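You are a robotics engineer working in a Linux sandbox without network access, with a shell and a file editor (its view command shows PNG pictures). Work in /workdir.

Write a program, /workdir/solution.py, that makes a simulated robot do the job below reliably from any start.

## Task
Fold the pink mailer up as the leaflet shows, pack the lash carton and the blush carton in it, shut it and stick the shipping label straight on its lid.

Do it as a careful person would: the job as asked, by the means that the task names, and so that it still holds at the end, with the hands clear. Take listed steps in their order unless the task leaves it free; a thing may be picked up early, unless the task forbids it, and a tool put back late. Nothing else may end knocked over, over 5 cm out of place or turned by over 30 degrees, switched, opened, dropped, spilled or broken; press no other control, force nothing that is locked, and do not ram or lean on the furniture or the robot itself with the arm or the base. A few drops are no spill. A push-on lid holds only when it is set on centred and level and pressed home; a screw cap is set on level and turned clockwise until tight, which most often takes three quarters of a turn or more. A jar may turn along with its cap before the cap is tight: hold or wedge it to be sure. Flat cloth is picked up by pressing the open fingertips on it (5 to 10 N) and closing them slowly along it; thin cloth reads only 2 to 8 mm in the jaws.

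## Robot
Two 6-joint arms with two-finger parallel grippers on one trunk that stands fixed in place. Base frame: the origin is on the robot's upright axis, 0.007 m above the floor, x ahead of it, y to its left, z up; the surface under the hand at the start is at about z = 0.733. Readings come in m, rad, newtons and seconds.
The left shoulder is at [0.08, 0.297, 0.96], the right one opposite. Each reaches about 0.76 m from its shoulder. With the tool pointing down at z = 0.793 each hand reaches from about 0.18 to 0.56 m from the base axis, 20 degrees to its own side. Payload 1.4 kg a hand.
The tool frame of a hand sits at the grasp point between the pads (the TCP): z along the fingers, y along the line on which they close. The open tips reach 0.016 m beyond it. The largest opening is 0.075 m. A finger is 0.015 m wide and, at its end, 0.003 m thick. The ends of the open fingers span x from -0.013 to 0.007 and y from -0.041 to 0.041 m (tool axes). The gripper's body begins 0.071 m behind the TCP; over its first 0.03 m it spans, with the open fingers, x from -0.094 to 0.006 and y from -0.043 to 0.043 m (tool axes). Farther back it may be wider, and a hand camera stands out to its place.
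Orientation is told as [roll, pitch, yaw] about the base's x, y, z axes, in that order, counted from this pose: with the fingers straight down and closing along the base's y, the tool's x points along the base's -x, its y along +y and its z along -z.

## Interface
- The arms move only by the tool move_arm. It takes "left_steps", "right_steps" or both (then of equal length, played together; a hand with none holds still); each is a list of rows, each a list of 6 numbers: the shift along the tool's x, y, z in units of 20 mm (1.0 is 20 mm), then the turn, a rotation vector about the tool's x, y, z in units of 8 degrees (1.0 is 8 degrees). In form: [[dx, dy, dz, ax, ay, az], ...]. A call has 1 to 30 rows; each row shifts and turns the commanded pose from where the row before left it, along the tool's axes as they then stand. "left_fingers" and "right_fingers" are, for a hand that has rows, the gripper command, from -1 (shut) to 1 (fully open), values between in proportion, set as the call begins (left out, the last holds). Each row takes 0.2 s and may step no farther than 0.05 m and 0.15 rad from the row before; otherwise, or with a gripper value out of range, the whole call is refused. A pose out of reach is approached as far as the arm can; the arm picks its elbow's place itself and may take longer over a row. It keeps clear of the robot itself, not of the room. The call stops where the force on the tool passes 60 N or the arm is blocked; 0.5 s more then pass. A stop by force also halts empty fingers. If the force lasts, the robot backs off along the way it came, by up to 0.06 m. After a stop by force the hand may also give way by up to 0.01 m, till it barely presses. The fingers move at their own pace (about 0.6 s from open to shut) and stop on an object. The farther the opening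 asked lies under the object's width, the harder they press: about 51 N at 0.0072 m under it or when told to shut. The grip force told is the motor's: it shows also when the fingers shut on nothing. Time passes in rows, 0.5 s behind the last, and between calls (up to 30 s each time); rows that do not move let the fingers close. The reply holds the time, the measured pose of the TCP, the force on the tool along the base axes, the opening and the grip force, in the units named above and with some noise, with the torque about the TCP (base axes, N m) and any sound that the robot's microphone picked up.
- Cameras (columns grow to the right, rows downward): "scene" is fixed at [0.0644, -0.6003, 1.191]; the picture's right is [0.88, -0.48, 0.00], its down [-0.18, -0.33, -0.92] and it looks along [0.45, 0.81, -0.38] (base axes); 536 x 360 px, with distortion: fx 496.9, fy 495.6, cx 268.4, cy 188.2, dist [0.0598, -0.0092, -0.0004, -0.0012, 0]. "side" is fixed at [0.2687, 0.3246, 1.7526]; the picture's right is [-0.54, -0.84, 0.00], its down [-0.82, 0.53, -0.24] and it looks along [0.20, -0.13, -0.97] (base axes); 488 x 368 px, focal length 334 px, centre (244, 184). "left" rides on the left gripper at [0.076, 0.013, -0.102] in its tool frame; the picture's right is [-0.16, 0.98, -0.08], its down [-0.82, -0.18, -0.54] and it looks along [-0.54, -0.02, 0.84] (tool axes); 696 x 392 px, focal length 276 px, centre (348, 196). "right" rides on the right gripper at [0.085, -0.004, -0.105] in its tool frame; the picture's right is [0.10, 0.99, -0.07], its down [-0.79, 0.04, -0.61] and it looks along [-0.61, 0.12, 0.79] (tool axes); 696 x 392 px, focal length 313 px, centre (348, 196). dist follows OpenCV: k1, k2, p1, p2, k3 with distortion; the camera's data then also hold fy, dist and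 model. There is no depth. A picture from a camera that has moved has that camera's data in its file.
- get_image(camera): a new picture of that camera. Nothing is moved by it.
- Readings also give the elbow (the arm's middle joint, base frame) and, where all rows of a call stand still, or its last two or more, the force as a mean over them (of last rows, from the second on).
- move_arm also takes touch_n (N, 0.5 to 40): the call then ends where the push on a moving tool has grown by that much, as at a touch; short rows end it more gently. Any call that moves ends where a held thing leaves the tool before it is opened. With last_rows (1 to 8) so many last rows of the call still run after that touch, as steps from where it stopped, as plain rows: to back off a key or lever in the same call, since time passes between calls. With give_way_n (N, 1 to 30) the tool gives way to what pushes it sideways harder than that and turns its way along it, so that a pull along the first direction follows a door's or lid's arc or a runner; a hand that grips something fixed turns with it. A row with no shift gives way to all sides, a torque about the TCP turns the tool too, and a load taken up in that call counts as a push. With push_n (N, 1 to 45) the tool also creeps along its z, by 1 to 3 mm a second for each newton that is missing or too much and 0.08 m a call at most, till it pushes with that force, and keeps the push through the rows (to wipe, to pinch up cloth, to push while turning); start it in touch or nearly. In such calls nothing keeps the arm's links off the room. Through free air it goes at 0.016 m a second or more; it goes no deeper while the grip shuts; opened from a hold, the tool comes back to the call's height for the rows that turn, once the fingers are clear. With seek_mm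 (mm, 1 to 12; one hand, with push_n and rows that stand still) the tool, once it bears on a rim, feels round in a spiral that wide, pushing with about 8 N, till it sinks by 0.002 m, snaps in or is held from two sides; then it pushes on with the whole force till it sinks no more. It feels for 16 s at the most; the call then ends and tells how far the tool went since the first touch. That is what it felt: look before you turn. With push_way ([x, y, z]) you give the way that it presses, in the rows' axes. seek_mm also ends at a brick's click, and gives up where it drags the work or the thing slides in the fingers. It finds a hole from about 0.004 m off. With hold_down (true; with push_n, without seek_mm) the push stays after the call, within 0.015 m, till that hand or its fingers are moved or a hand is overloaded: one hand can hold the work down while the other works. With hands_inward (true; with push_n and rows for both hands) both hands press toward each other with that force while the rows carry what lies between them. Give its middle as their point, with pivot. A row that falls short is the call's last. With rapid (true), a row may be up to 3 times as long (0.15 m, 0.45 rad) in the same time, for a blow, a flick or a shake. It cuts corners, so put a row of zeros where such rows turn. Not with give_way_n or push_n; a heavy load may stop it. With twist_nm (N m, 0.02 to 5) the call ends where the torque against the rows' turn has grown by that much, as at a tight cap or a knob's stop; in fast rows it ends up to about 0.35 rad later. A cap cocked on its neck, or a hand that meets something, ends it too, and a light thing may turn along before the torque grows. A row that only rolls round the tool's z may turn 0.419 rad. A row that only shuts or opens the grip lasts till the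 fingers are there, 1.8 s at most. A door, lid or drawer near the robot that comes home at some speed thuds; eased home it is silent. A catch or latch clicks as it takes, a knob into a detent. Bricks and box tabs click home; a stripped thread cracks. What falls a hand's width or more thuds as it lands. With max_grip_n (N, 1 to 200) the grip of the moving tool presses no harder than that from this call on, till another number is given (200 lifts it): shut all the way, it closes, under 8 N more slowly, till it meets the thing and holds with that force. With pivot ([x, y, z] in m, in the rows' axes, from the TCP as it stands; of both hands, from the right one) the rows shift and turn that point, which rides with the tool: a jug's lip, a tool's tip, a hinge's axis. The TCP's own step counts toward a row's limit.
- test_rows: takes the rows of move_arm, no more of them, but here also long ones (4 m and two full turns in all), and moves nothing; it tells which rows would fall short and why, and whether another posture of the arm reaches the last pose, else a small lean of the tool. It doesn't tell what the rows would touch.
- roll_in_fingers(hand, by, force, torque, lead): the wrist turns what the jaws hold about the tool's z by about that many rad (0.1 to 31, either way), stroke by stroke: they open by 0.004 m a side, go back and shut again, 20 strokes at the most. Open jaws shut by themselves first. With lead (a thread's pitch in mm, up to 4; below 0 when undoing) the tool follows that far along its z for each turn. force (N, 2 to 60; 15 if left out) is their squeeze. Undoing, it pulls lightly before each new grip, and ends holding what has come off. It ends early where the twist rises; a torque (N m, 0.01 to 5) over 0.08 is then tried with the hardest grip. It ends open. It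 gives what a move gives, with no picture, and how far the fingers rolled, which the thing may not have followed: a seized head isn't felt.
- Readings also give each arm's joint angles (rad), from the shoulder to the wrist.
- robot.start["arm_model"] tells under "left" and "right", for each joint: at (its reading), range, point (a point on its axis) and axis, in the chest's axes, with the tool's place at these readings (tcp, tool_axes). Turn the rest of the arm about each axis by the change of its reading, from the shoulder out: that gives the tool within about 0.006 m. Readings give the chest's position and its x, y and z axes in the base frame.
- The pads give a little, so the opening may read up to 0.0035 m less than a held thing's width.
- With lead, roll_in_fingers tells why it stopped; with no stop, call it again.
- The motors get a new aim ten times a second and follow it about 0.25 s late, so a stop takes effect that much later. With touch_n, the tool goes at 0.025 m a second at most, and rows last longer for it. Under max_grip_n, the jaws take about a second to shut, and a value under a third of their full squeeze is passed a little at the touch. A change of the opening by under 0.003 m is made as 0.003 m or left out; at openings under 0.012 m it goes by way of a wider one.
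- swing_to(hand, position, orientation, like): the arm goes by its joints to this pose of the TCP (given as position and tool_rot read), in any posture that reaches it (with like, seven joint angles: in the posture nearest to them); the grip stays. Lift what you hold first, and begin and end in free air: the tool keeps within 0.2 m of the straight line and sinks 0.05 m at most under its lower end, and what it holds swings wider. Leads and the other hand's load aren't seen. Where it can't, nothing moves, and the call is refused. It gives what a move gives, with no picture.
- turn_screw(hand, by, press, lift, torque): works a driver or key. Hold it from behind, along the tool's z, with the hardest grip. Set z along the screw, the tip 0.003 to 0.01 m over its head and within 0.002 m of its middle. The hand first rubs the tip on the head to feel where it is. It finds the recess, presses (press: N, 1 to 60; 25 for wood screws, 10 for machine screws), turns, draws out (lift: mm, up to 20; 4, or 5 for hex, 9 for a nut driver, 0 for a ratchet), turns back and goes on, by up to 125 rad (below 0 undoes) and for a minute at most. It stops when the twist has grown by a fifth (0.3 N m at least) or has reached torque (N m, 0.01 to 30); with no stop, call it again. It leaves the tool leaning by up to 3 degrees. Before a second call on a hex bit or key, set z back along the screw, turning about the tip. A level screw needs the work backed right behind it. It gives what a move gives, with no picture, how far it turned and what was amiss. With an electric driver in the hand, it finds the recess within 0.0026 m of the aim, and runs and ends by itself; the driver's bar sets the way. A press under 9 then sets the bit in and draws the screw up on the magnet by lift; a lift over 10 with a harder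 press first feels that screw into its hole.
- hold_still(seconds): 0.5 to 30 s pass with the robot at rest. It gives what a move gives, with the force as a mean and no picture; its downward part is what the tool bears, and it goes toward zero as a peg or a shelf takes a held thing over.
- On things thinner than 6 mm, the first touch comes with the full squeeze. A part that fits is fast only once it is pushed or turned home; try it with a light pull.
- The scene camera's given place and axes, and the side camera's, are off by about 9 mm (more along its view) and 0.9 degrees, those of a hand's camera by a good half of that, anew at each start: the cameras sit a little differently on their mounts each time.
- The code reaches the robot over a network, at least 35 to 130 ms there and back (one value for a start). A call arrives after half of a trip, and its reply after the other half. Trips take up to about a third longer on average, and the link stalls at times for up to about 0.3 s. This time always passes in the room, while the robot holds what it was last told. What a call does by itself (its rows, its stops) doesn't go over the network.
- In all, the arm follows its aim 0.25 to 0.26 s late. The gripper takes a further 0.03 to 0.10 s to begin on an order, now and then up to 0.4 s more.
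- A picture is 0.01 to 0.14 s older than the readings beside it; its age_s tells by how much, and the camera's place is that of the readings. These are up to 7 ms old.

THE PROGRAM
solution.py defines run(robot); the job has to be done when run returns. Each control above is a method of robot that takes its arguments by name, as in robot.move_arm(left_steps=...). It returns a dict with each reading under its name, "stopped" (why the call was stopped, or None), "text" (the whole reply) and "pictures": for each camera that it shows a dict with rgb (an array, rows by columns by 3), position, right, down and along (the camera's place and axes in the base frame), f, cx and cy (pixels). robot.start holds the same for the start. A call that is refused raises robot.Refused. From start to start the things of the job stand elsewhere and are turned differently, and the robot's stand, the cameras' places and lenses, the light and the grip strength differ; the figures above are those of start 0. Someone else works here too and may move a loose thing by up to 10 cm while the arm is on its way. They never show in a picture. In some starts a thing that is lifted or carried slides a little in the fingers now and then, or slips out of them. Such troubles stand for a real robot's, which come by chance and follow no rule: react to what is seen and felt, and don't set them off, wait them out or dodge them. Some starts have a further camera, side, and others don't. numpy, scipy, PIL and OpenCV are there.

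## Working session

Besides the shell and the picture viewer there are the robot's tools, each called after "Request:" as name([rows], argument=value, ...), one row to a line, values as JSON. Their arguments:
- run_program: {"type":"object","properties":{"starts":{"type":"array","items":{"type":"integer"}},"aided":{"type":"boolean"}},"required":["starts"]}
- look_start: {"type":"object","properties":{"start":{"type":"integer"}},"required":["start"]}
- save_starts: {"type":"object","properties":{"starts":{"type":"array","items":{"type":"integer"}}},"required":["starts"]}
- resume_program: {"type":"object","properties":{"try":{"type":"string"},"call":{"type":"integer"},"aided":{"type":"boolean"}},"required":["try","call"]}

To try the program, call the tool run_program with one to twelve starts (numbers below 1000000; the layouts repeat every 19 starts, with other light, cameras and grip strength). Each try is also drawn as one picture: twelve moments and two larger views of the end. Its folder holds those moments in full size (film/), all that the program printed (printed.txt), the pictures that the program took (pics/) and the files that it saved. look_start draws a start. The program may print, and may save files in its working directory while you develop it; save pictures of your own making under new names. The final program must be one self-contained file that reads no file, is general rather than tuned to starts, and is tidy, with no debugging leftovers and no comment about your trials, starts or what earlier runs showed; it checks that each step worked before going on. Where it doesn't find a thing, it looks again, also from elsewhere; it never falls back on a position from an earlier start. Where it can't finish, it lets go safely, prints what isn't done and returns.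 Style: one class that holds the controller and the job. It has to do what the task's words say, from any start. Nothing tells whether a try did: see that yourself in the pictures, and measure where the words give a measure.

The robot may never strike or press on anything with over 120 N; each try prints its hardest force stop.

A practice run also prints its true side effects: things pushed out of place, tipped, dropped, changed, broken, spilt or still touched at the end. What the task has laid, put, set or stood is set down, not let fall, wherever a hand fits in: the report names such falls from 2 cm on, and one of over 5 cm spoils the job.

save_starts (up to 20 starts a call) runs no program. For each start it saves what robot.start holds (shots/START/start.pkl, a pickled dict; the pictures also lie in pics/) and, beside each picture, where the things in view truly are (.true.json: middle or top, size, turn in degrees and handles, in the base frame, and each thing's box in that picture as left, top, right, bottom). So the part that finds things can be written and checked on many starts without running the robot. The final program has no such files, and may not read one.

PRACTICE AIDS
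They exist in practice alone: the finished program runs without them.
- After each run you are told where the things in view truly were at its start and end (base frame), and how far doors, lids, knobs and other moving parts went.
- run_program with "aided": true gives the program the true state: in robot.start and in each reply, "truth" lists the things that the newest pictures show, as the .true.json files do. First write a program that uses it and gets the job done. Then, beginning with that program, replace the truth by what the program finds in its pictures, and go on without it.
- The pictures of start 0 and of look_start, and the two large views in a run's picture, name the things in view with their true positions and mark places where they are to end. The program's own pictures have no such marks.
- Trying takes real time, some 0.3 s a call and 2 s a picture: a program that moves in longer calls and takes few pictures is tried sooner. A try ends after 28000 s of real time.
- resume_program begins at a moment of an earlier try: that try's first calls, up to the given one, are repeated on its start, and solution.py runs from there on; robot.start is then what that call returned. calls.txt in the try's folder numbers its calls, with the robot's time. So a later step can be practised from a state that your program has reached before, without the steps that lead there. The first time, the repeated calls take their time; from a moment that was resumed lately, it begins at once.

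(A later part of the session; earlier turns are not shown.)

```bash
cd /workdir && python3 mk.py 125_start307 206 >/dev/null && python3 mk.py 125_start332 243 > /dev/null && cat > dev/e35.py <<'E'
LOWB=[]
def experiment(j,tag):
    self=j; hand='right'
    def st(t):
        A=true_angles(j.robot.T); status(j,f"{t} g{j.reading[hand+'_finger_force']:.0f} {A['right top']:.1f}/{A['right top']+A['right inner']:.1f}",hand)
    def astride(z, gap, press, y=2, pitch=0.7, lean=0):
        return self.near(hand, (-100 + gap / 2, y, z), (lean, pitch, -1), push=(0, 0, -press), at=(-95, -30, 66) if press > 8 else None)
    for width in ((9,),(15,9),(12.5,9))[K]:
        self.move(fingers={hand: width}, squeeze=200, **{hand: [self.goal[hand]] * 2 + [astride(21, 4, 0, 24, 0.9)]}); st(f"palm {width}")
    for press in (14, 22, 30):
        self.move(**{hand: [astride(17, 4, press, 24, 0.9)] * 2}); st(f"pressed {press}")
    self.let_go(hand, (0, -40, 85), 40); st('off')
E
K=0 ./build.sh dev/e35.py
```

```text
(no output)
```

Request:
resume_program(try="125_start307", call=206, aided=true)

```text
start 307: the program ran to its end; ended at 320 s after 7 calls; force stops 0; side effects: order box front is still touched; picture: runs/126_start307/film.png
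truly, at the start (base frame, m): pink mailer middle [0.447, 0.092, 0.732], turned -61.0 degrees; lash carton middle [0.367, 0.349, 0.739], turned -21.0 degrees; pink mailer inside top [0.45, 0.093, 0.733], turned -61.0 degrees; blush carton middle [0.655, 0.348, 0.739], turned 36.0 degrees; shipping label middle [0.482, -0.341, 0.805], turned -98.0 degrees; pink mailer front wall middle [0.37, 0.05, 0.732], turned to 0.0 degrees (shut 90.0, open 0.0); pink mailer right front ear middle [0.428, -0.055, 0.732], turned to -0.0 degrees (shut 90.0, open 0.0); pink mailer left wall top middle [0.368, 0.236, 0.732], turned to 0.0 degrees (shut 90.0, open 0.0); pink mailer left inner wall middle [0.352, 0.266, 0.732], turned to 0.0 degrees (shut 90.0, open 0.0); pink mailer left outer wall middle [0.385, 0.206, 0.732], turned to -0.0 degrees (shut 90.0, open 0.0); pink mailer left front ear middle [0.313, 0.155, 0.732], turned to -0.0 degrees (shut 90.0, open 0.0); pink mailer left back ear middle [0.466, 0.238, 0.732], turned to 0.0 degrees (shut 90.0, open 0.0); pink mailer right outer wall middle [0.509, -0.023, 0.732], turned to -0.0 degrees (shut 90.0, open 0.0); pink mailer right wall top middle [0.526, -0.053, 0.732], turned to 0.0 degrees (shut 90.0, open 0.0); pink mailer right inner wall middle [0.542, -0.083, 0.732], turned to 0.0 degrees (shut 90.0, open 0.0); pink mailer back wall middle [0.524, 0.134, 0.732], turned to -0.0 degrees (shut 90.0, open 0.0)
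truly, at the end (base frame, m): pink mailer middle [0.413, 0.066, 0.732], turned -91.0 degrees; lash carton middle [0.341, 0.398, 0.739], turned 19.0 degrees; pink mailer inside top [0.417, 0.066, 0.733], turned -91.0 degrees; blush carton middle [0.655, 0.348, 0.739], turned 36.0 degrees; shipping label middle [0.482, -0.341, 0.805], turned -98.0 degrees; pink mailer right wall top middle [0.412, -0.029, 0.795], turned to 78.3 degrees (shut 90.0, open 0.0); pink mailer left front ear middle [0.364, 0.185, 0.762], turned to 18.5 degrees (shut 90.0, open 0.0); pink mailer front wall middle [0.355, 0.067, 0.763], turned to 86.9 degrees (shut 90.0, open 0.0); pink mailer right front ear middle [0.379, -0.029, 0.763], turned to 89.5 degrees (shut 90.0, open 0.0); pink mailer right inner wall middle [0.412, -0.025, 0.765], turned to 100.9 degrees (shut 90.0, open 0.0); pink mailer right outer wall middle [0.412, -0.032, 0.763], turned to 89.6 degrees (shut 90.0, open 0.0); pink mailer left outer wall middle [0.414, 0.196, 0.732], turned to 0.3 degrees (shut 90.0, open 0.0); pink mailer right back ear middle [0.446, -0.029, 0.764], turned to 89.5 degrees (shut 90.0, open 0.0); pink mailer left wall top middle [0.415, 0.231, 0.732], turned to 0.7 degrees (shut 90.0, open 0.0); pink mailer right lid wing middle [0.51, -0.045, 0.835], turned to -1.4 degrees (shut 90.0, open 0.0); pink mailer back wall middle [0.472, 0.065, 0.763], turned to 85.8 degrees (shut 90.0, open 0.0)
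truly, parts that move: pink mailer front wall turns from 90 (shut) to 0 (open) degrees: 0 at the start, 0 to 123.6 on the way, 86.9 at the end; pink mailer right front ear turns from 90 (shut) to 0 (open) degrees: -0 at the start, -1.3 to 169.2 on the way, 89.5 at the end; pink mailer left wall top turns from 90 (shut) to 0 (open) degrees: 0 at the start, 0 to 6.2 on the way, 0.7 at the end; pink mailer left inner wall turns from 90 (shut) to 0 (open) degrees: 0 at the start, 0 to 3.2 on the way, 0.9 at the end; pink mailer left outer wall turns from 90 (shut) to 0 (open) degrees: -0 at the start, -12 to 3.4 on the way, 0.3 at the end; pink mailer left front ear turns from 90 (shut) to 0 (open) degrees: -0 at the start, -0 to 43.6 on the way, 18.5 at the end; pink mailer left back ear turns from 90 (shut) to 0 (open) degrees: 0 at the start, -78.6 to 45.4 on the way, -40 at the end; pink mailer right outer wall turns from 90 (shut) to 0 (open) degrees: -0 at the start, -4.1 to 90.4 on the way, 89.6 at the end
```

```bash
cd /workdir && cat runs/126_start307/out.txt | H='lbe|lfe|llw|rlw|l|t|rbe|rfe|row|riw|rwt' W=130 ./y.sh | sed -E 's/ box\[[^]]*\] -?[0-9]+//'
```

```text
resumed /workdir/runs/125_start307/state_206_mid.pkl
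207 palm 9 g0 75.3/179.6 r[-2 -3 1] w9.9 bw=86 fw=87
 ! 208 311.6 ['stopped in row 2 (right hand): the held thing left the tool; the commanded pose is now the measured one']
209 pressed 14 g51 76.3/180.3 r[-6 -2 8] w8.5 bw=86 fw=87
210 pressed 22 g51 76.5/180.3 r[-6 -3 7] w8.5 bw=86 fw=87
211 pressed 30 g51 77.8/180.3 r[-6 -5 2] w8.5 bw=86 fw=87
213 off g0 78.3/179.2 r[-1 0 -4] w39.6 bw=86 fw=87
```

```bash
cd /workdir && cat src/b_core.py | cut -c1-200
```

```text
class MailerJob:
    """The controller of both arms and the job that they do."""

    def __init__(self, robot):
        self.robot = robot
        self.reading = robot.start
        self.aim = {hand: self.read_tool(hand) for hand in SIDE}
        self.errors = {hand: np.zeros(12) for hand in SIDE}
        self.trim = {hand: np.zeros(6) for hand in SIDE}
        self.goal = {hand: (self.aim[hand] @ pose(TIP), SLACK) for hand in SIDE}
        self.load = {hand: SLACK for hand in SIDE}
        pictures = robot.start["pictures"]
        self.mount = {hand: invert(self.aim[hand]) @ camera_pose(pictures[hand]) for hand in SIDE}
        self.fixed_eye = {name: camera_pose(pictures[name]) for name in pictures if name not in SIDE}
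        self.table = 740.0
        self.middle = 0.0
        self.box = self.held = pose((400, 0, self.table))
        self.label = self.corner = None
        self.cartons, self.places, self.way_back = {}, {}, {}
        self.rolled, self.adrift = set(), set()
        self.angles = dict.fromkeys(PANELS, 0.0)
        self.heard = []
        self.colours, self.unhidden = {}, {}

    # ---------------------------------------------------------------- readings

    def read_tool(self, hand):
        rot = Rotation.from_euler("xyz", self.reading[hand + "_tool_rot"]).as_matrix() @ DOWN
        return pose(1000 * np.asarray(self.reading[hand + "_position"]), rot)

    def read_joints(self, hand):
        return arm_joints(hand, self.read_tool(hand))[0]

    def tool(self, hand):
        joints = self.read_joints(hand)
        if self.goal[hand][1].any():
            joints -= GIVE * (arm_joints(hand, self.aim[hand])[0] - self.trim[hand] - joints)
        return true_tool(hand, joints, self.errors[hand])

    def tip(self, hand):
        """The pose of the point midway between the fingertips."""
        return self.tool(hand) @ pose(TIP)

    def opening(self, hand):
        return 1000 * self.reading[hand + "_gripper_width"]

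    def force(self, hand):
        return np.asarray(self.reading[hand + "_wrist_force"], float)

    def look(self, camera):
        view = dict(self.robot.get_image(camera=camera)["pictures"][camera], name=camera)
        if camera in SIDE:
            view.update(joints=self.read_joints(camera), eye=self.tool(camera) @ self.mount[camera])
        else:
            view.update(eye=self.fixed_eye[camera])
        return view

    # ---------------------------------------------------------------- motion

    def motor_joints(self, hand, tip):
        """The joint readings at which the fingertips truly have this pose."""
        wanted = tip @ pose(-TIP)
        target = arm_joints(hand, wanted)[0]
        joints = target
        for _ in range(2):
            joints = joints + target - arm_joints(hand, true_tool(hand, joints, self.errors[hand]))[0]
        return joints

    def command(self, hand, tip, push):
        """The tool pose to ask for, so that the soft arm has its fingertips at tip while they push with push."""
        possible = within_reach(hand, tip, self.read_joints(hand))
        gap = invert(tip) @ possible
        if np.linalg.norm(gap[:3, 3]) > 10 or np.linalg.norm(to_rotvec(gap[:3, :3])) > 0.5:
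            raise RuntimeError(f"the {hand} hand can't reach {tip[:3, 3].round()}")
        bent(self, hand, gap)
        joints = self.motor_joints(hand, possible)
        frames = arm_frames(hand, joints)
        strain = joint_torques(frames, tip[:3, 3], *push) * (1 + GIVE) / STIFFNESS
        lead = np.linalg.norm((arm_frames(hand, joints + strain)[6] - frames[6])[:3, 3])
        joints += self.trim[hand] + strain * MOST_LEAD / max(lead, MOST_LEAD)
        frames = arm_frames(hand, np.clip(joints, LOW + 0.04, HIGH - 0.04))
        for _ in range(2):
            frames[6] = pose((max(0, 3 - body_gap(frames)), 0, 0)) @ frames[6]
        return frames[6]

    def braced(self, hand, tip, push):
        """The path point at which a hand that holds the mailer down meets the other hand's sideways push."""
        here, force = self.goal[hand][0], -0.8 * push[0] * [1, 1, 0]
        twist = np.cross((tip - here)[:3, 3], force) * [0, 0, self.opening(hand) > 1]
        return here, self.load[hand] + [force, twist]

    def move(self, fingers=None, speed=150, squeeze=None, **paths):
        """Takes the hands together through lists of (fingertip pose, push), at most at speed in mm/s.

        A hand that has no list and holds the mailer down pushes back against the other.
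        """
        self.load.update({hand: path[-1][1] for hand, path in paths.items()})
        for hand in set(SIDE) - set(paths):
            if self.load[hand][0, 2] < 0.1 - HOLD and self.goal[hand][0][2, 3] < self.table + 60:
                paths[hand] = [self.braced(hand, *point) for point in paths[OTHER[hand]]]
        stops = {hand: [] for hand in paths}
        for index in range(max(map(len, paths.values()))):
            goals = {hand: path[min(index, len(path) - 1)] for hand, path in paths.items()}
            count = 1
            for hand, (tip, push) in goals.items():
                step = invert(self.goal[hand][0]) @ tip
                count = max(count, np.linalg.norm(step[:3, 3]) / (0.2 * speed),
                            np.linalg.norm(to_rotvec(step[:3, :3])) / 0.125,
                            np.linalg.norm(push[0] - self.goal[hand][1][0]) / 6)
            count = int(np.ceil(count))
            for hand, (tip, push) in goals.items():
                start, load = self.goal[hand]
                stops[hand] += [self.command(hand, on_the_way(hand, start, tip, i / count), load + (push - load) * i / count)
                                for i in range(1, count + 1)]
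                self.goal[hand] = (tip, push)
        options = {hand + "_fingers": width / 37.5 - 1 for hand, width in (fingers or {}).items()}
        self.send(stops, options if squeeze is None else dict(options, max_grip_n=squeeze))

    def send(self, stops, options):
        """Turns commanded tool poses into rows and plays them; a call that ends as the jaws' load gives way goes on."""
        rows, served = {hand: [] for hand in stops}, []
        for index, aims in enumerate(zip(*stops.values())):
            steps = [invert(self.aim[hand]) @ aim for hand, aim in zip(stops, aims)]
            count = int(max(max(np.linalg.norm(s[:3, 3]) / 48, np.linalg.norm(to_rotvec(s[:3, :3])) / 0.147)
                            for s in steps)) + 1
            served += [index] * count
            for hand, aim, step in zip(stops, aims, steps):
                spin = to_rotvec(step[:3, :3]) / count
                rows[hand] += [np.r_[from_rotvec(-i * spin) @ step[:3, 3] / count / 20, spin / (8 * DEG)].tolist()
                               for i in range(count)]
                self.aim[hand] = aim
        for first in range(0, len(served), 30):
            self.note(self.robot.move_arm(**{h + "_steps": r[first:first + 30] for h, r in rows.items()}, **options))
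            slip = re.search(r"row (\d+).*left the tool", self.reading["stopped"] or "")
            twist = re.search(r"(\w+) hand out of reach.*row (\d+):.*posture; short by 0.0 m", self.reading["text"])
            if twist and not np.any(np.round(rows[twist[1]][first + int(twist[2]) - 1], 3)):
                self.aim[twist[1]], self.adrift, slip = self.read_tool(twist[1]), set(SIDE), twist
            if slip:
                index = served[first + int(slip.groups()[-1]) - 1]
                return self.send({hand: aims[index:] for hand, aims in stops.items()}, options)
            self.check_call()

    def wait(self, seconds):
        self.note(self.robot.hold_still(seconds=seconds))
        self.check_call()

    def check_call(self):
        """Raises an error if the last call was stopped or fell short; the hands' goals are then where they are."""
        hands = [hand for hand in SIDE if self.reading["stopped"] or hand + " hand out of reach" in self.reading["text"]]
        for hand in hands:
            self.aim[hand], self.adrift = self.read_tool(hand), set(SIDE)
            self.goal[hand], self.trim[hand], self.load[hand] = (self.tip(hand), SLACK), np.zeros(6), SLACK
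        require(not hands, self.reading["stopped"] or "a place was out of reach")

    def travel(self, width, points):
        """Takes empty hands to path points in free air, where they drop their corrections and get back in step."""
        self.trim.update({hand: np.zeros(6) for hand in points})
        self.move(fingers=dict.fromkeys(points, width), speed=220, **{hand: [point] for hand, point in points.items()})
        for hand in self.adrift & set(points):
            self.anchor(hand)

    def anchor(self, hand):
        """In free air, brings the arm's own command back in step with the aim; a stop leaves them apart."""
        place, rot = self.aim[hand][:3, 3] / 1000, Rotation.from_matrix(self.aim[hand][:3, :3] @ DOWN).as_euler("xyz")
        with suppress(self.robot.Refused):
            self.note(self.robot.swing_to(hand=hand, position=place.tolist(), orientation=rot.tolist(),
                                          like=list(self.reading[hand + "_joint angles"])))
            self.adrift.remove(hand)

    def note(self, reply):
        """Takes in a call's reply; a stop has set both arms' commands to where they stood."""
        self.reading = reply
        self.heard += [line for line in reply["text"].splitlines() if "click" in line or "thud" in line]
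        if reply["stopped"]:
            self.aim, self.adrift = {hand: self.read_tool(hand) for hand in SIDE}, set(SIDE)

    def clicked(self):
        return any("click" in sound for sound in self.heard)

    def settle(self, *hands, within=1.0):
        """In free air, corrects the commands for what friction and weight keep the hands from their goals."""
        for _ in range(3):
            off = [h for h in hands if np.linalg.norm(self.tip(h)[:3, 3] - self.goal[h][0][:3, 3]) > within]
            if not off:
                break
            for hand in off:
                miss = self.motor_joints(hand, self.goal[hand][0]) - self.read_joints(hand)
                self.trim[hand] = np.clip(self.trim[hand] + 0.8 * miss, -0.04, 0.04)
            self.move(**{hand: [self.goal[hand]] for hand in off})
```

```bash
cd /workdir && K=1 ./build.sh dev/e35.py
```

```text
(no output)
```

Request:
resume_program(try="125_start307", call=206, aided=true)

```text
start 307: the program ran to its end; ended at 321 s after 8 calls; force stops 0; side effects: order box front is still touched; picture: runs/127_start307/film.png
truly, at the start (base frame, m): pink mailer middle [0.447, 0.092, 0.732], turned -61.0 degrees; lash carton middle [0.367, 0.349, 0.739], turned -21.0 degrees; pink mailer inside top [0.45, 0.093, 0.733], turned -61.0 degrees; blush carton middle [0.655, 0.348, 0.739], turned 36.0 degrees; shipping label middle [0.482, -0.341, 0.805], turned -98.0 degrees; pink mailer front wall middle [0.37, 0.05, 0.732], turned to 0.0 degrees (shut 90.0, open 0.0); pink mailer right front ear middle [0.428, -0.055, 0.732], turned to -0.0 degrees (shut 90.0, open 0.0); pink mailer left wall top middle [0.368, 0.236, 0.732], turned to 0.0 degrees (shut 90.0, open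 0.0); pink mailer left inner wall middle [0.352, 0.266, 0.732], turned to 0.0 degrees (shut 90.0, open 0.0); pink mailer left outer wall middle [0.385, 0.206, 0.732], turned to -0.0 degrees (shut 90.0, open 0.0); pink mailer left front ear middle [0.313, 0.155, 0.732], turned to -0.0 degrees (shut 90.0, open 0.0); pink mailer left back ear middle [0.466, 0.238, 0.732], turned to 0.0 degrees (shut 90.0, open 0.0); pink mailer right outer wall middle [0.509, -0.023, 0.732], turned to -0.0 degrees (shut 90.0, open 0.0); pink mailer right wall top middle [0.526, -0.053, 0.732], turned to 0.0 degrees (shut 90.0, open 0.0); pink mailer right inner wall middle [0.542, -0.083, 0.732], turned to 0.0 degrees (shut 90.0, open 0.0); pink mailer back wall middle [0.524, 0.134, 0.732], turned to -0.0 degrees (shut 90.0, open 0.0)
truly, at the end (base frame, m): pink mailer middle [0.413, 0.066, 0.732], turned -91.0 degrees; lash carton middle [0.341, 0.398, 0.739], turned 19.0 degrees; blush carton middle [0.655, 0.348, 0.739], turned 36.0 degrees; shipping label middle [0.482, -0.341, 0.805], turned -98.0 degrees; pink mailer right wall top middle [0.412, -0.029, 0.796], turned to 69.5 degrees (shut 90.0, open 0.0); pink mailer left front ear middle [0.364, 0.185, 0.762], turned to 18.5 degrees (shut 90.0, open 0.0); pink mailer front wall middle [0.355, 0.067, 0.763], turned to 86.9 degrees (shut 90.0, open 0.0); pink mailer right front ear middle [0.379, -0.029, 0.763], turned to 89.5 degrees (shut 90.0, open 0.0); pink mailer right inner wall middle [0.412, -0.025, 0.766], turned to 109.2 degrees (shut 90.0, open 0.0); pink mailer right outer wall middle [0.412, -0.032, 0.763], turned to 89.9 degrees (shut 90.0, open 0.0); pink mailer left outer wall middle [0.415, 0.196, 0.732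], turned to 0.3 degrees (shut 90.0, open 0.0); pink mailer right back ear middle [0.446, -0.029, 0.764], turned to 89.5 degrees (shut 90.0, open 0.0); pink mailer right lid wing middle [0.51, -0.045, 0.835], turned to -1.4 degrees (shut 90.0, open 0.0); pink mailer back wall middle [0.472, 0.065, 0.763], turned to 85.8 degrees (shut 90.0, open 0.0); pink mailer left back ear middle [0.489, 0.179, 0.761], turned to -40.0 degrees (shut 90.0, open 0.0); pink mailer left inner wall middle [0.415, 0.265, 0.733], turned to 0.9 degrees (shut 90.0, open 0.0)
truly, parts that move: pink mailer front wall turns from 90 (shut) to 0 (open) degrees: 0 at the start, 0 to 86.9 on the way, 86.9 at the end; pink mailer right front ear turns from 90 (shut) to 0 (open) degrees: -0 at the start, -0 to 89.9 on the way, 89.5 at the end; pink mailer left wall top turns from 90 (shut) to 0 (open) degrees: 0 at the start, 0 to 0 on the way, 0 at the end; pink mailer left inner wall turns from 90 (shut) to 0 (open) degrees: 0 at the start, 0 to 0.9 on the way, 0.9 at the end; pink mailer left outer wall turns from 90 (shut) to 0 (open) degrees: -0 at the start, -0 to 0.3 on the way, 0.3 at the end; pink mailer left front ear turns from 90 (shut) to 0 (open) degrees: -0 at the start, -0 to 18.5 on the way, 18.5 at the end; pink mailer left back ear turns from 90 (shut) to 0 (open) degrees: 0 at the start, -40 to 0 on the way, -40 at the end; pink mailer right outer wall turns from 90 (shut) to 0 (open) degrees: -0 at the start, -0 to 90.3 on the way, 89.9 at the end
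```

```bash
cd /workdir && cat > l.sh <<'E'
#!/bin/bash
# last run's log, side stage
cd /workdir; r=${1:-$(ls runs | tail -1)}; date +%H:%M; cat runs/$r/out.txt | H=${H:-'lbe|lfe|llw|rlw|l|t|rbe|rfe|row|riw|rwt'} W=${W:-130} ./y.sh | sed -E 's/ box\[[^]]*\] -?[0-9]+//'
E
chmod +x l.sh; ./l.sh
```

```text
09:02
resumed /workdir/runs/125_start307/state_206_mid.pkl
207 palm 15 g0 69.5/178.7 r[-3 1 3] w14.9 bw=86 fw=87
 ! 208 310.7 ['stopped in row 2 (right hand): the held thing left the tool; the commanded pose is now the measured one']
209 palm 9 g51 69.9/180.1 r[-3 0 3] w8.4 bw=86 fw=87
210 pressed 14 g51 70.0/180.1 r[-6 2 9] w8.4 bw=86 fw=87
211 pressed 22 g51 70.2/180.1 r[-6 1 8] w8.5 bw=86 fw=87
212 pressed 30 g51 70.7/180.1 r[-6 -1 4] w8.5 bw=86 fw=87
214 off g0 69.5/178.7 r[0 1 -1] w39.4 bw=86 fw=87
```

```bash
cd /workdir && python3 - <<'E'
s=open('dev/e35.py').read()
a=s.index("    for width in"); b=s.index("    self.let_go")
s=s[:a]+'''    self.move(fingers={hand: 12.5}, squeeze=200, **{hand: [self.goal[hand]] * 2 + [astride(21, 4, 0, 24, 0.9)]}); st("palm")
    self.move(fingers={hand: 0}, squeeze=K, **{hand: [self.goal[hand]] * 3}); st("light")
    for press in (14, 22, 30):
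        self.move(**{hand: [astride(17, 4, press, 24, 0.9)] * 2}); st(f"pressed {press}")
'''+s[b:]
open('dev/e35.py','w').write(s)
E
K=3 ./build.sh dev/e35.py
```

```text
(no output)
```

Request:
resume_program(try="125_start307", call=206, aided=true)

```text
start 307: the program ran to its end; ended at 319 s after 7 calls; force stops 0; side effects: order box front is still touched; picture: runs/128_start307/film.png
truly, at the start (base frame, m): pink mailer middle [0.447, 0.092, 0.732], turned -61.0 degrees; lash carton middle [0.367, 0.349, 0.739], turned -21.0 degrees; pink mailer inside top [0.45, 0.093, 0.733], turned -61.0 degrees; blush carton middle [0.655, 0.348, 0.739], turned 36.0 degrees; shipping label middle [0.482, -0.341, 0.805], turned -98.0 degrees; pink mailer front wall middle [0.37, 0.05, 0.732], turned to 0.0 degrees (shut 90.0, open 0.0); pink mailer right front ear middle [0.428, -0.055, 0.732], turned to -0.0 degrees (shut 90.0, open 0.0); pink mailer left wall top middle [0.368, 0.236, 0.732], turned to 0.0 degrees (shut 90.0, open 0.0); pink mailer left inner wall middle [0.352, 0.266, 0.732], turned to 0.0 degrees (shut 90.0, open 0.0); pink mailer left outer wall middle [0.385, 0.206, 0.732], turned to -0.0 degrees (shut 90.0, open 0.0); pink mailer left front ear middle [0.313, 0.155, 0.732], turned to -0.0 degrees (shut 90.0, open 0.0); pink mailer left back ear middle [0.466, 0.238, 0.732], turned to 0.0 degrees (shut 90.0, open 0.0); pink mailer right outer wall middle [0.509, -0.023, 0.732], turned to -0.0 degrees (shut 90.0, open 0.0); pink mailer right wall top middle [0.526, -0.053, 0.732], turned to 0.0 degrees (shut 90.0, open 0.0); pink mailer right inner wall middle [0.542, -0.083, 0.732], turned to 0.0 degrees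 (shut 90.0, open 0.0); pink mailer back wall middle [0.524, 0.134, 0.732], turned to -0.0 degrees (shut 90.0, open 0.0)
truly, at the end (base frame, m): pink mailer middle [0.411, 0.067, 0.732], turned -91.0 degrees; lash carton middle [0.341, 0.398, 0.739], turned 19.0 degrees; blush carton middle [0.655, 0.348, 0.739], turned 36.0 degrees; shipping label middle [0.482, -0.341, 0.805], turned -98.0 degrees; pink mailer left front ear middle [0.362, 0.187, 0.762], turned to 18.5 degrees (shut 90.0, open 0.0); pink mailer right wall top middle [0.41, -0.028, 0.795], turned to 90.0 degrees (shut 90.0, open 0.0); pink mailer front wall middle [0.353, 0.068, 0.763], turned to 87.1 degrees (shut 90.0, open 0.0); pink mailer right front ear middle [0.377, -0.027, 0.763], turned to 89.5 degrees (shut 90.0, open 0.0); pink mailer right inner wall middle [0.41, -0.024, 0.764], turned to 89.4 degrees (shut 90.0, open 0.0); pink mailer right outer wall middle [0.41, -0.031, 0.763], turned to 89.5 degrees (shut 90.0, open 0.0); pink mailer left outer wall middle [0.413, 0.197, 0.732], turned to 0.1 degrees (shut 90.0, open 0.0); pink mailer right back ear middle [0.442, -0.028, 0.763], turned to 89.5 degrees (shut 90.0, open 0.0); pink mailer right lid wing middle [0.505, -0.044, 0.837], turned to -1.4 degrees (shut 90.0, open 0.0); pink mailer back wall middle [0.469, 0.066, 0.763], turned to 87.2 degrees (shut 90.0, open 0.0); pink mailer left back ear middle [0.486, 0.18, 0.761], turned to -40.0 degrees (shut 90.0, open 0.0); pink mailer left inner wall middle [0.413, 0.266, 0.733], turned to 0.9 degrees (shut 90.0, open 0.0)
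truly, parts that move: pink mailer front wall turns from 90 (shut) to 0 (open) degrees: 0 at the start, 0 to 87.1 on the way, 87.1 at the end; pink mailer right front ear turns from 90 (shut) to 0 (open) degrees: -0 at the start, -0 to 89.7 on the way, 89.5 at the end; pink mailer left wall top turns from 90 (shut) to 0 (open) degrees: 0 at the start, 0 to 0 on the way, 0 at the end; pink mailer left inner wall turns from 90 (shut) to 0 (open) degrees: 0 at the start, 0 to 0.9 on the way, 0.9 at the end; pink mailer left outer wall turns from 90 (shut) to 0 (open) degrees: -0 at the start, -0 to 0.3 on the way, 0.1 at the end; pink mailer left front ear turns from 90 (shut) to 0 (open) degrees: -0 at the start, -0 to 18.5 on the way, 18.5 at the end; pink mailer left back ear turns from 90 (shut) to 0 (open) degrees: 0 at the start, -40 to 0 on the way, -40 at the end; pink mailer right outer wall turns from 90 (shut) to 0 (open) degrees: -0 at the start, -0 to 90.2 on the way, 89.5 at the end
```

```bash
cd /workdir && ./l.sh
```

```text
09:05
resumed /workdir/runs/125_start307/state_206_mid.pkl
207 palm g0 69.5/178.8 r[-3 0 3] w12.7 bw=86 fw=87
208 light g35 71.4/180.1 r[-2 0 3] w8.5 bw=86 fw=86
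209 pressed 14 g35 71.7/180.2 r[-6 1 9] w8.7 bw=86 fw=86
210 pressed 22 g36 72.2/180.1 r[-6 0 8] w8.7 bw=86 fw=86
 ! 211 315.3 ['heard: click, click']
211 pressed 30 g4 91.1/180.4 r[-6 -4 -6] w9.5 bw=86 fw=86
213 off g0 90.0/179.4 r[-2 2 -2] w40.4 bw=87 fw=87
```

```bash
cd /workdir && python3 - <<'E'
s=open('dev/e35.py').read()
a=s.index("    self.move(fingers={hand: 12.5}"); b=s.index("    self.let_go")
s=s[:a]+'''    for width in ((9.8,),(14,9.8))[K]:
        self.move(fingers={hand: width}, squeeze=200, **{hand: [self.goal[hand]] * 2 + [astride(21, 4, 0, 24, 0.9)]}); st(f"palm {width}")
    for press in (14, 22, 30):
        self.move(**{hand: [astride(17, 4, press, 24, 0.9)] * 2}); st(f"pressed {press}")
'''+s[b:]
open('dev/e35.py','w').write(s)
E
K=1 ./build.sh dev/e35.py
```

```text
(no output)
```

Request:
resume_program(try="125_start307", call=206, aided=true)

```text
start 307: the program ran to its end; ended at 318 s after 7 calls; force stops 0; side effects: order box front is still touched; picture: runs/129_start307/film.png
truly, at the start (base frame, m): pink mailer middle [0.447, 0.092, 0.732], turned -61.0 degrees; lash carton middle [0.367, 0.349, 0.739], turned -21.0 degrees; pink mailer inside top [0.45, 0.093, 0.733], turned -61.0 degrees; blush carton middle [0.655, 0.348, 0.739], turned 36.0 degrees; shipping label middle [0.482, -0.341, 0.805], turned -98.0 degrees; pink mailer front wall middle [0.37, 0.05, 0.732], turned to 0.0 degrees (shut 90.0, open 0.0); pink mailer right front ear middle [0.428, -0.055, 0.732], turned to -0.0 degrees (shut 90.0, open 0.0); pink mailer left wall top middle [0.368, 0.236, 0.732], turned to 0.0 degrees (shut 90.0, open 0.0); pink mailer left inner wall middle [0.352, 0.266, 0.732], turned to 0.0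 degrees (shut 90.0, open 0.0); pink mailer left outer wall middle [0.385, 0.206, 0.732], turned to -0.0 degrees (shut 90.0, open 0.0); pink mailer left front ear middle [0.313, 0.155, 0.732], turned to -0.0 degrees (shut 90.0, open 0.0); pink mailer left back ear middle [0.466, 0.238, 0.732], turned to 0.0 degrees (shut 90.0, open 0.0); pink mailer right outer wall middle [0.509, -0.023, 0.732], turned to -0.0 degrees (shut 90.0, open 0.0); pink mailer right wall top middle [0.526, -0.053, 0.732], turned to 0.0 degrees (shut 90.0, open 0.0); pink mailer right inner wall middle [0.542, -0.083, 0.732], turned to 0.0 degrees (shut 90.0, open 0.0); pink mailer back wall middle [0.524, 0.134, 0.732], turned to -0.0 degrees (shut 90.0, open 0.0)
truly, at the end (base frame, m): pink mailer middle [0.413, 0.066, 0.732], turned -91.0 degrees; lash carton middle [0.341, 0.398, 0.739], turned 19.0 degrees; blush carton middle [0.655, 0.348, 0.739], turned 36.0 degrees; shipping label middle [0.482, -0.341, 0.805], turned -98.0 degrees; pink mailer right wall top middle [0.412, -0.029, 0.796], turned to 69.4 degrees (shut 90.0, open 0.0); pink mailer left front ear middle [0.364, 0.185, 0.762], turned to 18.5 degrees (shut 90.0, open 0.0); pink mailer front wall middle [0.354, 0.067, 0.763], turned to 86.9 degrees (shut 90.0, open 0.0); pink mailer right front ear middle [0.379, -0.029, 0.763], turned to 89.5 degrees (shut 90.0, open 0.0); pink mailer right inner wall middle [0.412, -0.025, 0.766], turned to 109.4 degrees (shut 90.0, open 0.0); pink mailer right outer wall middle [0.412, -0.032, 0.763], turned to 89.9 degrees (shut 90.0, open 0.0); pink mailer left outer wall middle [0.414, 0.196, 0.732], turned to 0.3 degrees (shut 90.0, open 0.0); pink mailer right back ear middle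 [0.445, -0.029, 0.764], turned to 89.5 degrees (shut 90.0, open 0.0); pink mailer right lid wing middle [0.51, -0.045, 0.835], turned to -1.4 degrees (shut 90.0, open 0.0); pink mailer back wall middle [0.471, 0.065, 0.763], turned to 85.8 degrees (shut 90.0, open 0.0); pink mailer left back ear middle [0.489, 0.179, 0.761], turned to -40.0 degrees (shut 90.0, open 0.0); pink mailer left inner wall middle [0.415, 0.265, 0.733], turned to 0.9 degrees (shut 90.0, open 0.0)
truly, parts that move: pink mailer front wall turns from 90 (shut) to 0 (open) degrees: 0 at the start, 0 to 86.9 on the way, 86.9 at the end; pink mailer right front ear turns from 90 (shut) to 0 (open) degrees: -0 at the start, -0 to 89.6 on the way, 89.5 at the end; pink mailer left wall top turns from 90 (shut) to 0 (open) degrees: 0 at the start, 0 to 0 on the way, 0 at the end; pink mailer left inner wall turns from 90 (shut) to 0 (open) degrees: 0 at the start, 0 to 0.9 on the way, 0.9 at the end; pink mailer left outer wall turns from 90 (shut) to 0 (open) degrees: -0 at the start, -0 to 0.3 on the way, 0.3 at the end; pink mailer left front ear turns from 90 (shut) to 0 (open) degrees: -0 at the start, -0 to 18.5 on the way, 18.5 at the end; pink mailer left back ear turns from 90 (shut) to 0 (open) degrees: 0 at the start, -40 to 0 on the way, -40 at the end; pink mailer right outer wall turns from 90 (shut) to 0 (open) degrees: -0 at the start, -0 to 90 on the way, 89.9 at the end
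```

```bash
cd /workdir && ./l.sh; K=0 ./build.sh dev/e35.py
```

```text
09:09
resumed /workdir/runs/125_start307/state_206_mid.pkl
207 palm 14 g0 69.5/178.7 r[-3 0 2] w13.8 bw=86 fw=87
208 palm 9.8 g3 69.3/178.7 r[-3 1 3] w10.2 bw=86 fw=87
209 pressed 14 g4 69.3/178.8 r[-6 -2 -2] w10.3 bw=86 fw=87
210 pressed 22 g3 69.4/178.7 r[-5 -3 -3] w10.3 bw=86 fw=87
211 pressed 30 g4 69.5/178.8 r[-5 -5 -7] w10.3 bw=86 fw=87
213 off g0 69.4/178.8 r[1 0 -4] w40.4 bw=86 fw=87
```

Request:
resume_program(try="125_start307", call=206, aided=true)

```text
start 307: the program ran to its end; ended at 317 s after 6 calls; force stops 0; side effects: order box front is still touched; picture: runs/130_start307/film.png
truly, at the start (base frame, m): pink mailer middle [0.447, 0.092, 0.732], turned -61.0 degrees; lash carton middle [0.367, 0.349, 0.739], turned -21.0 degrees; pink mailer inside top [0.45, 0.093, 0.733], turned -61.0 degrees; blush carton middle [0.655, 0.348, 0.739], turned 36.0 degrees; shipping label middle [0.482, -0.341, 0.805], turned -98.0 degrees; pink mailer front wall middle [0.37, 0.05, 0.732], turned to 0.0 degrees (shut 90.0, open 0.0); pink mailer right front ear middle [0.428, -0.055, 0.732], turned to -0.0 degrees (shut 90.0, open 0.0); pink mailer left wall top middle [0.368, 0.236, 0.732], turned to 0.0 degrees (shut 90.0, open 0.0); pink mailer left inner wall middle [0.352, 0.266, 0.732], turned to 0.0 degrees (shut 90.0, open 0.0); pink mailer left outer wall middle [0.385, 0.206, 0.732], turned to -0.0 degrees (shut 90.0, open 0.0); pink mailer left front ear middle [0.313, 0.155, 0.732], turned to -0.0 degrees (shut 90.0, open 0.0); pink mailer left back ear middle [0.466, 0.238, 0.732], turned to 0.0 degrees (shut 90.0, open 0.0); pink mailer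 right outer wall middle [0.509, -0.023, 0.732], turned to -0.0 degrees (shut 90.0, open 0.0); pink mailer right wall top middle [0.526, -0.053, 0.732], turned to 0.0 degrees (shut 90.0, open 0.0); pink mailer right inner wall middle [0.542, -0.083, 0.732], turned to 0.0 degrees (shut 90.0, open 0.0); pink mailer back wall middle [0.524, 0.134, 0.732], turned to -0.0 degrees (shut 90.0, open 0.0)
truly, at the end (base frame, m): pink mailer middle [0.413, 0.066, 0.732], turned -90.0 degrees; lash carton middle [0.341, 0.398, 0.739], turned 19.0 degrees; blush carton middle [0.655, 0.348, 0.739], turned 36.0 degrees; shipping label middle [0.482, -0.341, 0.805], turned -98.0 degrees; pink mailer right inner wall middle [0.412, -0.039, 0.794], turned to 63.1 degrees (shut 90.0, open 0.0); pink mailer left front ear middle [0.364, 0.185, 0.762], turned to 18.5 degrees (shut 90.0, open 0.0); pink mailer front wall middle [0.355, 0.067, 0.763], turned to 86.9 degrees (shut 90.0, open 0.0); pink mailer right wall top middle [0.412, -0.07, 0.784], turned to 53.3 degrees (shut 90.0, open 0.0); pink mailer right front ear middle [0.379, -0.029, 0.763], turned to 88.9 degrees (shut 90.0, open 0.0); pink mailer right outer wall middle [0.412, -0.052, 0.756], turned to 51.4 degrees (shut 90.0, open 0.0); pink mailer left outer wall middle [0.414, 0.196, 0.732], turned to 0.3 degrees (shut 90.0, open 0.0); pink mailer right back ear middle [0.446, -0.03, 0.764], turned to 86.5 degrees (shut 90.0, open 0.0); pink mailer right lid wing middle [0.511, -0.045, 0.835], turned to -1.4 degrees (shut 90.0, open 0.0); pink mailer back wall middle [0.472, 0.066, 0.763], turned to 85.8 degrees (shut 90.0, open 0.0); pink mailer left back ear middle [0.489, 0.18, 0.761], turned to -40.0 degrees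 (shut 90.0, open 0.0); pink mailer left inner wall middle [0.414, 0.265, 0.733], turned to 0.9 degrees (shut 90.0, open 0.0)
truly, parts that move: pink mailer front wall turns from 90 (shut) to 0 (open) degrees: 0 at the start, 0 to 86.9 on the way, 86.9 at the end; pink mailer right front ear turns from 90 (shut) to 0 (open) degrees: -0 at the start, -0 to 89.6 on the way, 88.9 at the end; pink mailer left wall top turns from 90 (shut) to 0 (open) degrees: 0 at the start, 0 to 0 on the way, 0 at the end; pink mailer left inner wall turns from 90 (shut) to 0 (open) degrees: 0 at the start, 0 to 0.9 on the way, 0.9 at the end; pink mailer left outer wall turns from 90 (shut) to 0 (open) degrees: -0 at the start, -0 to 0.3 on the way, 0.3 at the end; pink mailer left front ear turns from 90 (shut) to 0 (open) degrees: -0 at the start, -0 to 18.5 on the way, 18.5 at the end; pink mailer left back ear turns from 90 (shut) to 0 (open) degrees: 0 at the start, -40 to 0 on the way, -40 at the end; pink mailer right outer wall turns from 90 (shut) to 0 (open) degrees: -0 at the start, -0 to 89.9 on the way, 51.4 at the end
```

```bash
cd /workdir && ./l.sh
```

```text
09:11
resumed /workdir/runs/125_start307/state_206_mid.pkl
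207 palm 9.8 g3 69.3/178.7 r[-2 -12 -3] w10.3 bw=86 fw=87
208 pressed 14 g4 69.3/178.7 r[-6 -12 -4] w10.3 bw=86 fw=87
209 pressed 22 g4 69.4/178.7 r[-5 -13 -5] w10.3 bw=86 fw=87
210 pressed 30 g3 69.5/178.8 r[-5 -14 -9] w10.3 bw=86 fw=87
212 off g0 53.3/116.4 r[2 0 -2] w40.4 bw=86 fw=87
```

```bash
cd /workdir && python3 - <<'E'
s=open('dev/e35.py').read()
a=s.index("    for width in"); b=s.index("    self.let_go")
s=s[:a]+'''    for press in (16, 24, 30):
        if self.clicked(): break
        if press > 16:
            self.move(**{hand: [astride(21, 4, 0, 24, 0.9)]+[astride(21, 0, 0, 24, 0.9, 0.2)] * 2}); st('leaned')
            self.grip(hand); st('grip')
            self.move(**{hand: [astride(21, 8, 0, 24, 0.9, -0.03)] * 2}); st('upright')
        for width in (15, 10.5):
            self.move(fingers={hand: width}, squeeze=200, **{hand: [self.goal[hand]] * 2 + [astride(21, 4, 0, 24, 0.9)]}); st(f"palm {width}")
        self.move(**{hand: [astride(17, 4, press, 24, 0.9)] * 2}); st(f"pressed {press}")
'''+s[b:]
s=s.replace("""{A['right top']:.1f}/""","""{A['right outer']:.1f}/{A['right top']:.1f}/""")
open('dev/e35.py','w').write(s)
E
K=1 ./build.sh dev/e35.py
```

```text
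(no output)
```

Request:
resume_program(try="125_start307", call=206, aided=true)

```text
start 307: the program ran to its end; ended at 336 s after 17 calls; force stops 0; side effects: order box front is still touched; picture: runs/131_start307/film.png
truly, at the start (base frame, m): pink mailer middle [0.447, 0.092, 0.732], turned -61.0 degrees; lash carton middle [0.367, 0.349, 0.739], turned -21.0 degrees; pink mailer inside top [0.45, 0.093, 0.733], turned -61.0 degrees; blush carton middle [0.655, 0.348, 0.739], turned 36.0 degrees; shipping label middle [0.482, -0.341, 0.805], turned -98.0 degrees; pink mailer front wall middle [0.37, 0.05, 0.732], turned to 0.0 degrees (shut 90.0, open 0.0); pink mailer right front ear middle [0.428, -0.055, 0.732], turned to -0.0 degrees (shut 90.0, open 0.0); pink mailer left wall top middle [0.368, 0.236, 0.732], turned to 0.0 degrees (shut 90.0, open 0.0); pink mailer left inner wall middle [0.352, 0.266, 0.732], turned to 0.0 degrees (shut 90.0, open 0.0); pink mailer left outer wall middle [0.385, 0.206, 0.732], turned to -0.0 degrees (shut 90.0, open 0.0); pink mailer left front ear middle [0.313, 0.155, 0.732], turned to -0.0 degrees (shut 90.0, open 0.0); pink mailer left back ear middle [0.466, 0.238, 0.732], turned to 0.0 degrees (shut 90.0, open 0.0); pink mailer right outer wall middle [0.509, -0.023, 0.732], turned to -0.0 degrees (shut 90.0, open 0.0); pink mailer right wall top middle [0.526, -0.053, 0.732], turned to 0.0 degrees (shut 90.0, open 0.0); pink mailer right inner wall middle [0.542, -0.083, 0.732], turned to 0.0 degrees (shut 90.0, open 0.0); pink mailer back wall middle [0.524, 0.134, 0.732], turned to -0.0 degrees (shut 90.0, open 0.0)
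truly, at the end (base frame, m): pink mailer middle [0.407, 0.066, 0.732], turned -91.0 degrees; lash carton middle [0.341, 0.398, 0.739], turned 19.0 degrees; blush carton middle [0.655, 0.348, 0.739], turned 36.0 degrees; shipping label middle [0.482, -0.341, 0.805], turned -98.0 degrees; pink mailer right wall top middle [0.405, -0.029, 0.796], turned to 69.4 degrees (shut 90.0, open 0.0); pink mailer left front ear middle [0.36, 0.185, 0.762], turned to 18.5 degrees (shut 90.0, open 0.0); pink mailer front wall middle [0.35, 0.067, 0.763], turned to 88.1 degrees (shut 90.0, open 0.0); pink mailer right inner wall middle [0.406, -0.026, 0.766], turned to 109.2 degrees (shut 90.0, open 0.0); pink mailer right front ear middle [0.373, -0.029, 0.763], turned to 89.5 degrees (shut 90.0, open 0.0); pink mailer right outer wall middle [0.405, -0.033, 0.763], turned to 89.9 degrees (shut 90.0, open 0.0); pink mailer left outer wall middle [0.409, 0.196, 0.732], turned to 0.2 degrees (shut 90.0, open 0.0); pink mailer right back ear middle [0.439, -0.03, 0.764], turned to 89.5 degrees (shut 90.0, open 0.0); pink mailer right lid wing middle [0.504, -0.046, 0.835], turned to -1.4 degrees (shut 90.0, open 0.0); pink mailer back wall middle [0.466, 0.065, 0.763], turned to 85.8 degrees (shut 90.0, open 0.0); pink mailer left back ear middle [0.484, 0.178, 0.761], turned to -40.0 degrees (shut 90.0, open 0.0); pink mailer left inner wall middle [0.411, 0.265, 0.733], turned to 0.9 degrees (shut 90.0, open 0.0)
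truly, parts that move: pink mailer front wall turns from 90 (shut) to 0 (open) degrees: 0 at the start, 0 to 88.1 on the way, 88.1 at the end; pink mailer right front ear turns from 90 (shut) to 0 (open) degrees: -0 at the start, -0 to 89.8 on the way, 89.5 at the end; pink mailer left wall top turns from 90 (shut) to 0 (open) degrees: 0 at the start, 0 to 0 on the way, 0 at the end; pink mailer left inner wall turns from 90 (shut) to 0 (open) degrees: 0 at the start, 0 to 0.9 on the way, 0.9 at the end; pink mailer left outer wall turns from 90 (shut) to 0 (open) degrees: -0 at the start, -0 to 0.3 on the way, 0.2 at the end; pink mailer left front ear turns from 90 (shut) to 0 (open) degrees: -0 at the start, -0 to 18.5 on the way, 18.5 at the end; pink mailer left back ear turns from 90 (shut) to 0 (open) degrees: 0 at the start, -40 to 0 on the way, -40 at the end; pink mailer right outer wall turns from 90 (shut) to 0 (open) degrees: -0 at the start, -0 to 90.3 on the way, 89.9 at the end
```

```bash
cd /workdir && ./l.sh
```

```text
09:13
resumed /workdir/runs/125_start307/state_206_mid.pkl
207 palm 15 g0 89.9/69.5/178.7 r[-3 0 3] w14.9 bw=86 fw=87
208 palm 10.5 g0 89.9/69.3/178.6 r[-3 1 3] w10.9 bw=86 fw=87
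209 pressed 16 g0 89.9/69.4/178.6 r[-6 -5 -3] w10.9 bw=86 fw=87
210 leaned g32 89.6/68.5/175.2 r[-5 -5 -6] w14.5 tilt1 bw=86 fw=87
211 grip g31 89.6/68.7/175.3 r[-5 -5 -6] w14.4 tilt1 bw=86 fw=87
212 upright g42 90.3/70.0/180.1 r[0 -7 -5] w8.5 bw=86 fw=87
213 palm 15 g0 89.9/69.4/178.6 r[-1 -2 -3] w14.5 bw=86 fw=87
214 palm 10.5 g0 89.9/69.4/178.6 r[-2 -2 -3] w10.6 bw=86 fw=87
215 pressed 24 g1 89.9/69.5/178.5 r[-5 -8 -4] w10.6 bw=86 fw=87
216 leaned g34 89.6/68.7/175.4 r[-5 -7 -6] w14.4 bw=86 fw=87
217 grip g50 89.7/69.9/177.8 r[-3 -7 -6] w11.5 tilt2 bw=86 fw=88
218 upright g50 90.3/69.6/180.1 r[0 -9 -6] w8.4 bw=86 fw=88
219 palm 15 g0 89.9/69.4/178.7 r[0 -2 -2] w15.4 bw=86 fw=88
220 palm 10.5 g1 89.9/69.3/178.6 r[-2 -2 -1] w10.6 bw=86 fw=88
221 pressed 30 g0 89.9/69.5/178.7 r[-5 -9 -8] w10.5 bw=86 fw=88
223 off g0 89.9/69.4/178.6 r[0 0 -1] w39.6 bw=86 fw=88
```

```bash
cd /workdir && python3 - <<'E'
s=open('dev/e35.py').read()
a=s.index("    for press in"); b=s.index("    self.let_go")
s=s[:a]+'''    for width in (15, 10.5):
        self.move(fingers={hand: width}, squeeze=200, **{hand: [self.goal[hand]] * 2 + [astride(21, 4, 0, 24, 0.9)]}); st(f"palm {width}")
    for press in (K, 24):
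        if self.clicked(): break
        for lean in (0,-.06,-.12,-.18,-.12,-.06,0):
            self.move(**{hand: [astride(17, 4, press, 24, 0.9, lean)]}); st(f"pressed {press} {lean}")
'''+s[b:]
open('dev/e35.py','w').write(s)
E
K=12 ./build.sh dev/e35.py
```

```text
(no output)
```

Request:
resume_program(try="125_start307", call=206, aided=true)

```text
start 307: the program ran to its end; ended at 323 s after 12 calls; force stops 0; side effects: order box front is still touched; picture: runs/132_start307/film.png
truly, at the start (base frame, m): pink mailer middle [0.447, 0.092, 0.732], turned -61.0 degrees; lash carton middle [0.367, 0.349, 0.739], turned -21.0 degrees; pink mailer inside top [0.45, 0.093, 0.733], turned -61.0 degrees; blush carton middle [0.655, 0.348, 0.739], turned 36.0 degrees; shipping label middle [0.482, -0.341, 0.805], turned -98.0 degrees; pink mailer front wall middle [0.37, 0.05, 0.732], turned to 0.0 degrees (shut 90.0, open 0.0); pink mailer right front ear middle [0.428, -0.055, 0.732], turned to -0.0 degrees (shut 90.0, open 0.0); pink mailer left wall top middle [0.368, 0.236, 0.732], turned to 0.0 degrees (shut 90.0, open 0.0); pink mailer left inner wall middle [0.352, 0.266, 0.732], turned to 0.0 degrees (shut 90.0, open 0.0); pink mailer left outer wall middle [0.385, 0.206, 0.732], turned to -0.0 degrees (shut 90.0, open 0.0); pink mailer left front ear middle [0.313, 0.155, 0.732], turned to -0.0 degrees (shut 90.0, open 0.0); pink mailer left back ear middle [0.466, 0.238, 0.732], turned to 0.0 degrees (shut 90.0, open 0.0); pink mailer right outer wall middle [0.509, -0.023, 0.732], turned to -0.0 degrees (shut 90.0, open 0.0); pink mailer right wall top middle [0.526, -0.053, 0.732], turned to 0.0 degrees (shut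 90.0, open 0.0); pink mailer right inner wall middle [0.542, -0.083, 0.732], turned to 0.0 degrees (shut 90.0, open 0.0); pink mailer back wall middle [0.524, 0.134, 0.732], turned to -0.0 degrees (shut 90.0, open 0.0)
truly, at the end (base frame, m): pink mailer middle [0.413, 0.067, 0.732], turned -91.0 degrees; lash carton middle [0.341, 0.398, 0.739], turned 19.0 degrees; blush carton middle [0.655, 0.348, 0.739], turned 36.0 degrees; shipping label middle [0.482, -0.341, 0.805], turned -98.0 degrees; pink mailer right wall top middle [0.411, -0.028, 0.796], turned to 80.4 degrees (shut 90.0, open 0.0); pink mailer left front ear middle [0.364, 0.186, 0.762], turned to 18.5 degrees (shut 90.0, open 0.0); pink mailer front wall middle [0.355, 0.068, 0.763], turned to 87.5 degrees (shut 90.0, open 0.0); pink mailer right front ear middle [0.378, -0.028, 0.763], turned to 89.5 degrees (shut 90.0, open 0.0); pink mailer right inner wall middle [0.411, -0.025, 0.765], turned to 98.9 degrees (shut 90.0, open 0.0); pink mailer right outer wall middle [0.411, -0.032, 0.764], turned to 89.6 degrees (shut 90.0, open 0.0); pink mailer left outer wall middle [0.415, 0.197, 0.732], turned to 0.3 degrees (shut 90.0, open 0.0); pink mailer right back ear middle [0.444, -0.029, 0.763], turned to 89.5 degrees (shut 90.0, open 0.0); pink mailer right lid wing middle [0.506, -0.045, 0.837], turned to -1.4 degrees (shut 90.0, open 0.0); pink mailer back wall middle [0.47, 0.066, 0.764], turned to 87.1 degrees (shut 90.0, open 0.0); pink mailer left back ear middle [0.488, 0.18, 0.762], turned to -40.0 degrees (shut 90.0, open 0.0); pink mailer left inner wall middle [0.416, 0.266, 0.733], turned to 0.9 degrees (shut 90.0, open 0.0)
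truly, parts that move: pink mailer front wall turns from 90 (shut) to 0 (open) degrees: 0 at the start, 0 to 87.5 on the way, 87.5 at the end; pink mailer right front ear turns from 90 (shut) to 0 (open) degrees: -0 at the start, -0 to 90.7 on the way, 89.5 at the end; pink mailer left wall top turns from 90 (shut) to 0 (open) degrees: 0 at the start, 0 to 0 on the way, 0 at the end; pink mailer left inner wall turns from 90 (shut) to 0 (open) degrees: 0 at the start, 0 to 0.9 on the way, 0.9 at the end; pink mailer left outer wall turns from 90 (shut) to 0 (open) degrees: -0 at the start, -0 to 0.3 on the way, 0.3 at the end; pink mailer left front ear turns from 90 (shut) to 0 (open) degrees: -0 at the start, -0 to 18.5 on the way, 18.5 at the end; pink mailer left back ear turns from 90 (shut) to 0 (open) degrees: 0 at the start, -40 to 0 on the way, -40 at the end; pink mailer right outer wall turns from 90 (shut) to 0 (open) degrees: -0 at the start, -0 to 90.4 on the way, 89.6 at the end
```

```bash
cd /workdir && ./l.sh
```

```text
09:15
resumed /workdir/runs/125_start307/state_206_mid.pkl
207 palm 15 g0 89.9/69.5/178.7 r[-3 0 3] w14.9 bw=86 fw=87
208 palm 10.5 g0 89.9/69.3/178.6 r[-3 1 3] w10.9 bw=86 fw=87
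209 pressed 12 0 g0 89.9/69.4/178.7 r[-5 -4 -2] w10.9 bw=86 fw=87
210 pressed 12 -0.06 g5 90.4/68.7/178.7 r[-5 -4 -3] w11.7 bw=86 fw=87
211 pressed 12 -0.12 g15 90.4/68.5/178.9 r[-4 -4 -4] w11.8 bw=86 fw=87
212 pressed 12 -0.18 g24 90.4/71.9/180.1 r[-4 -8 -5] w13.3 bw=86 fw=87
213 pressed 12 -0.12 g7 90.4/73.3/180.2 r[-5 -7 -5] w11.1 bw=86 fw=87
 ! 214 317.9 ['heard: click, click', 'stopped in row 1 (right hand): the held thing left the tool; the commanded pose is now the m
215 pressed 12 -0.06 g52 90.3/80.4/180.4 r[-5 -5 -5] w8.7 bw=86 fw=87
216 pressed 12 0 g51 89.7/80.4/180.4 r[-5 -5 -4] w8.5 bw=86 fw=88
218 off g0 89.6/80.4/179.3 r[1 -2 -3] w39.4 bw=87 fw=88
```

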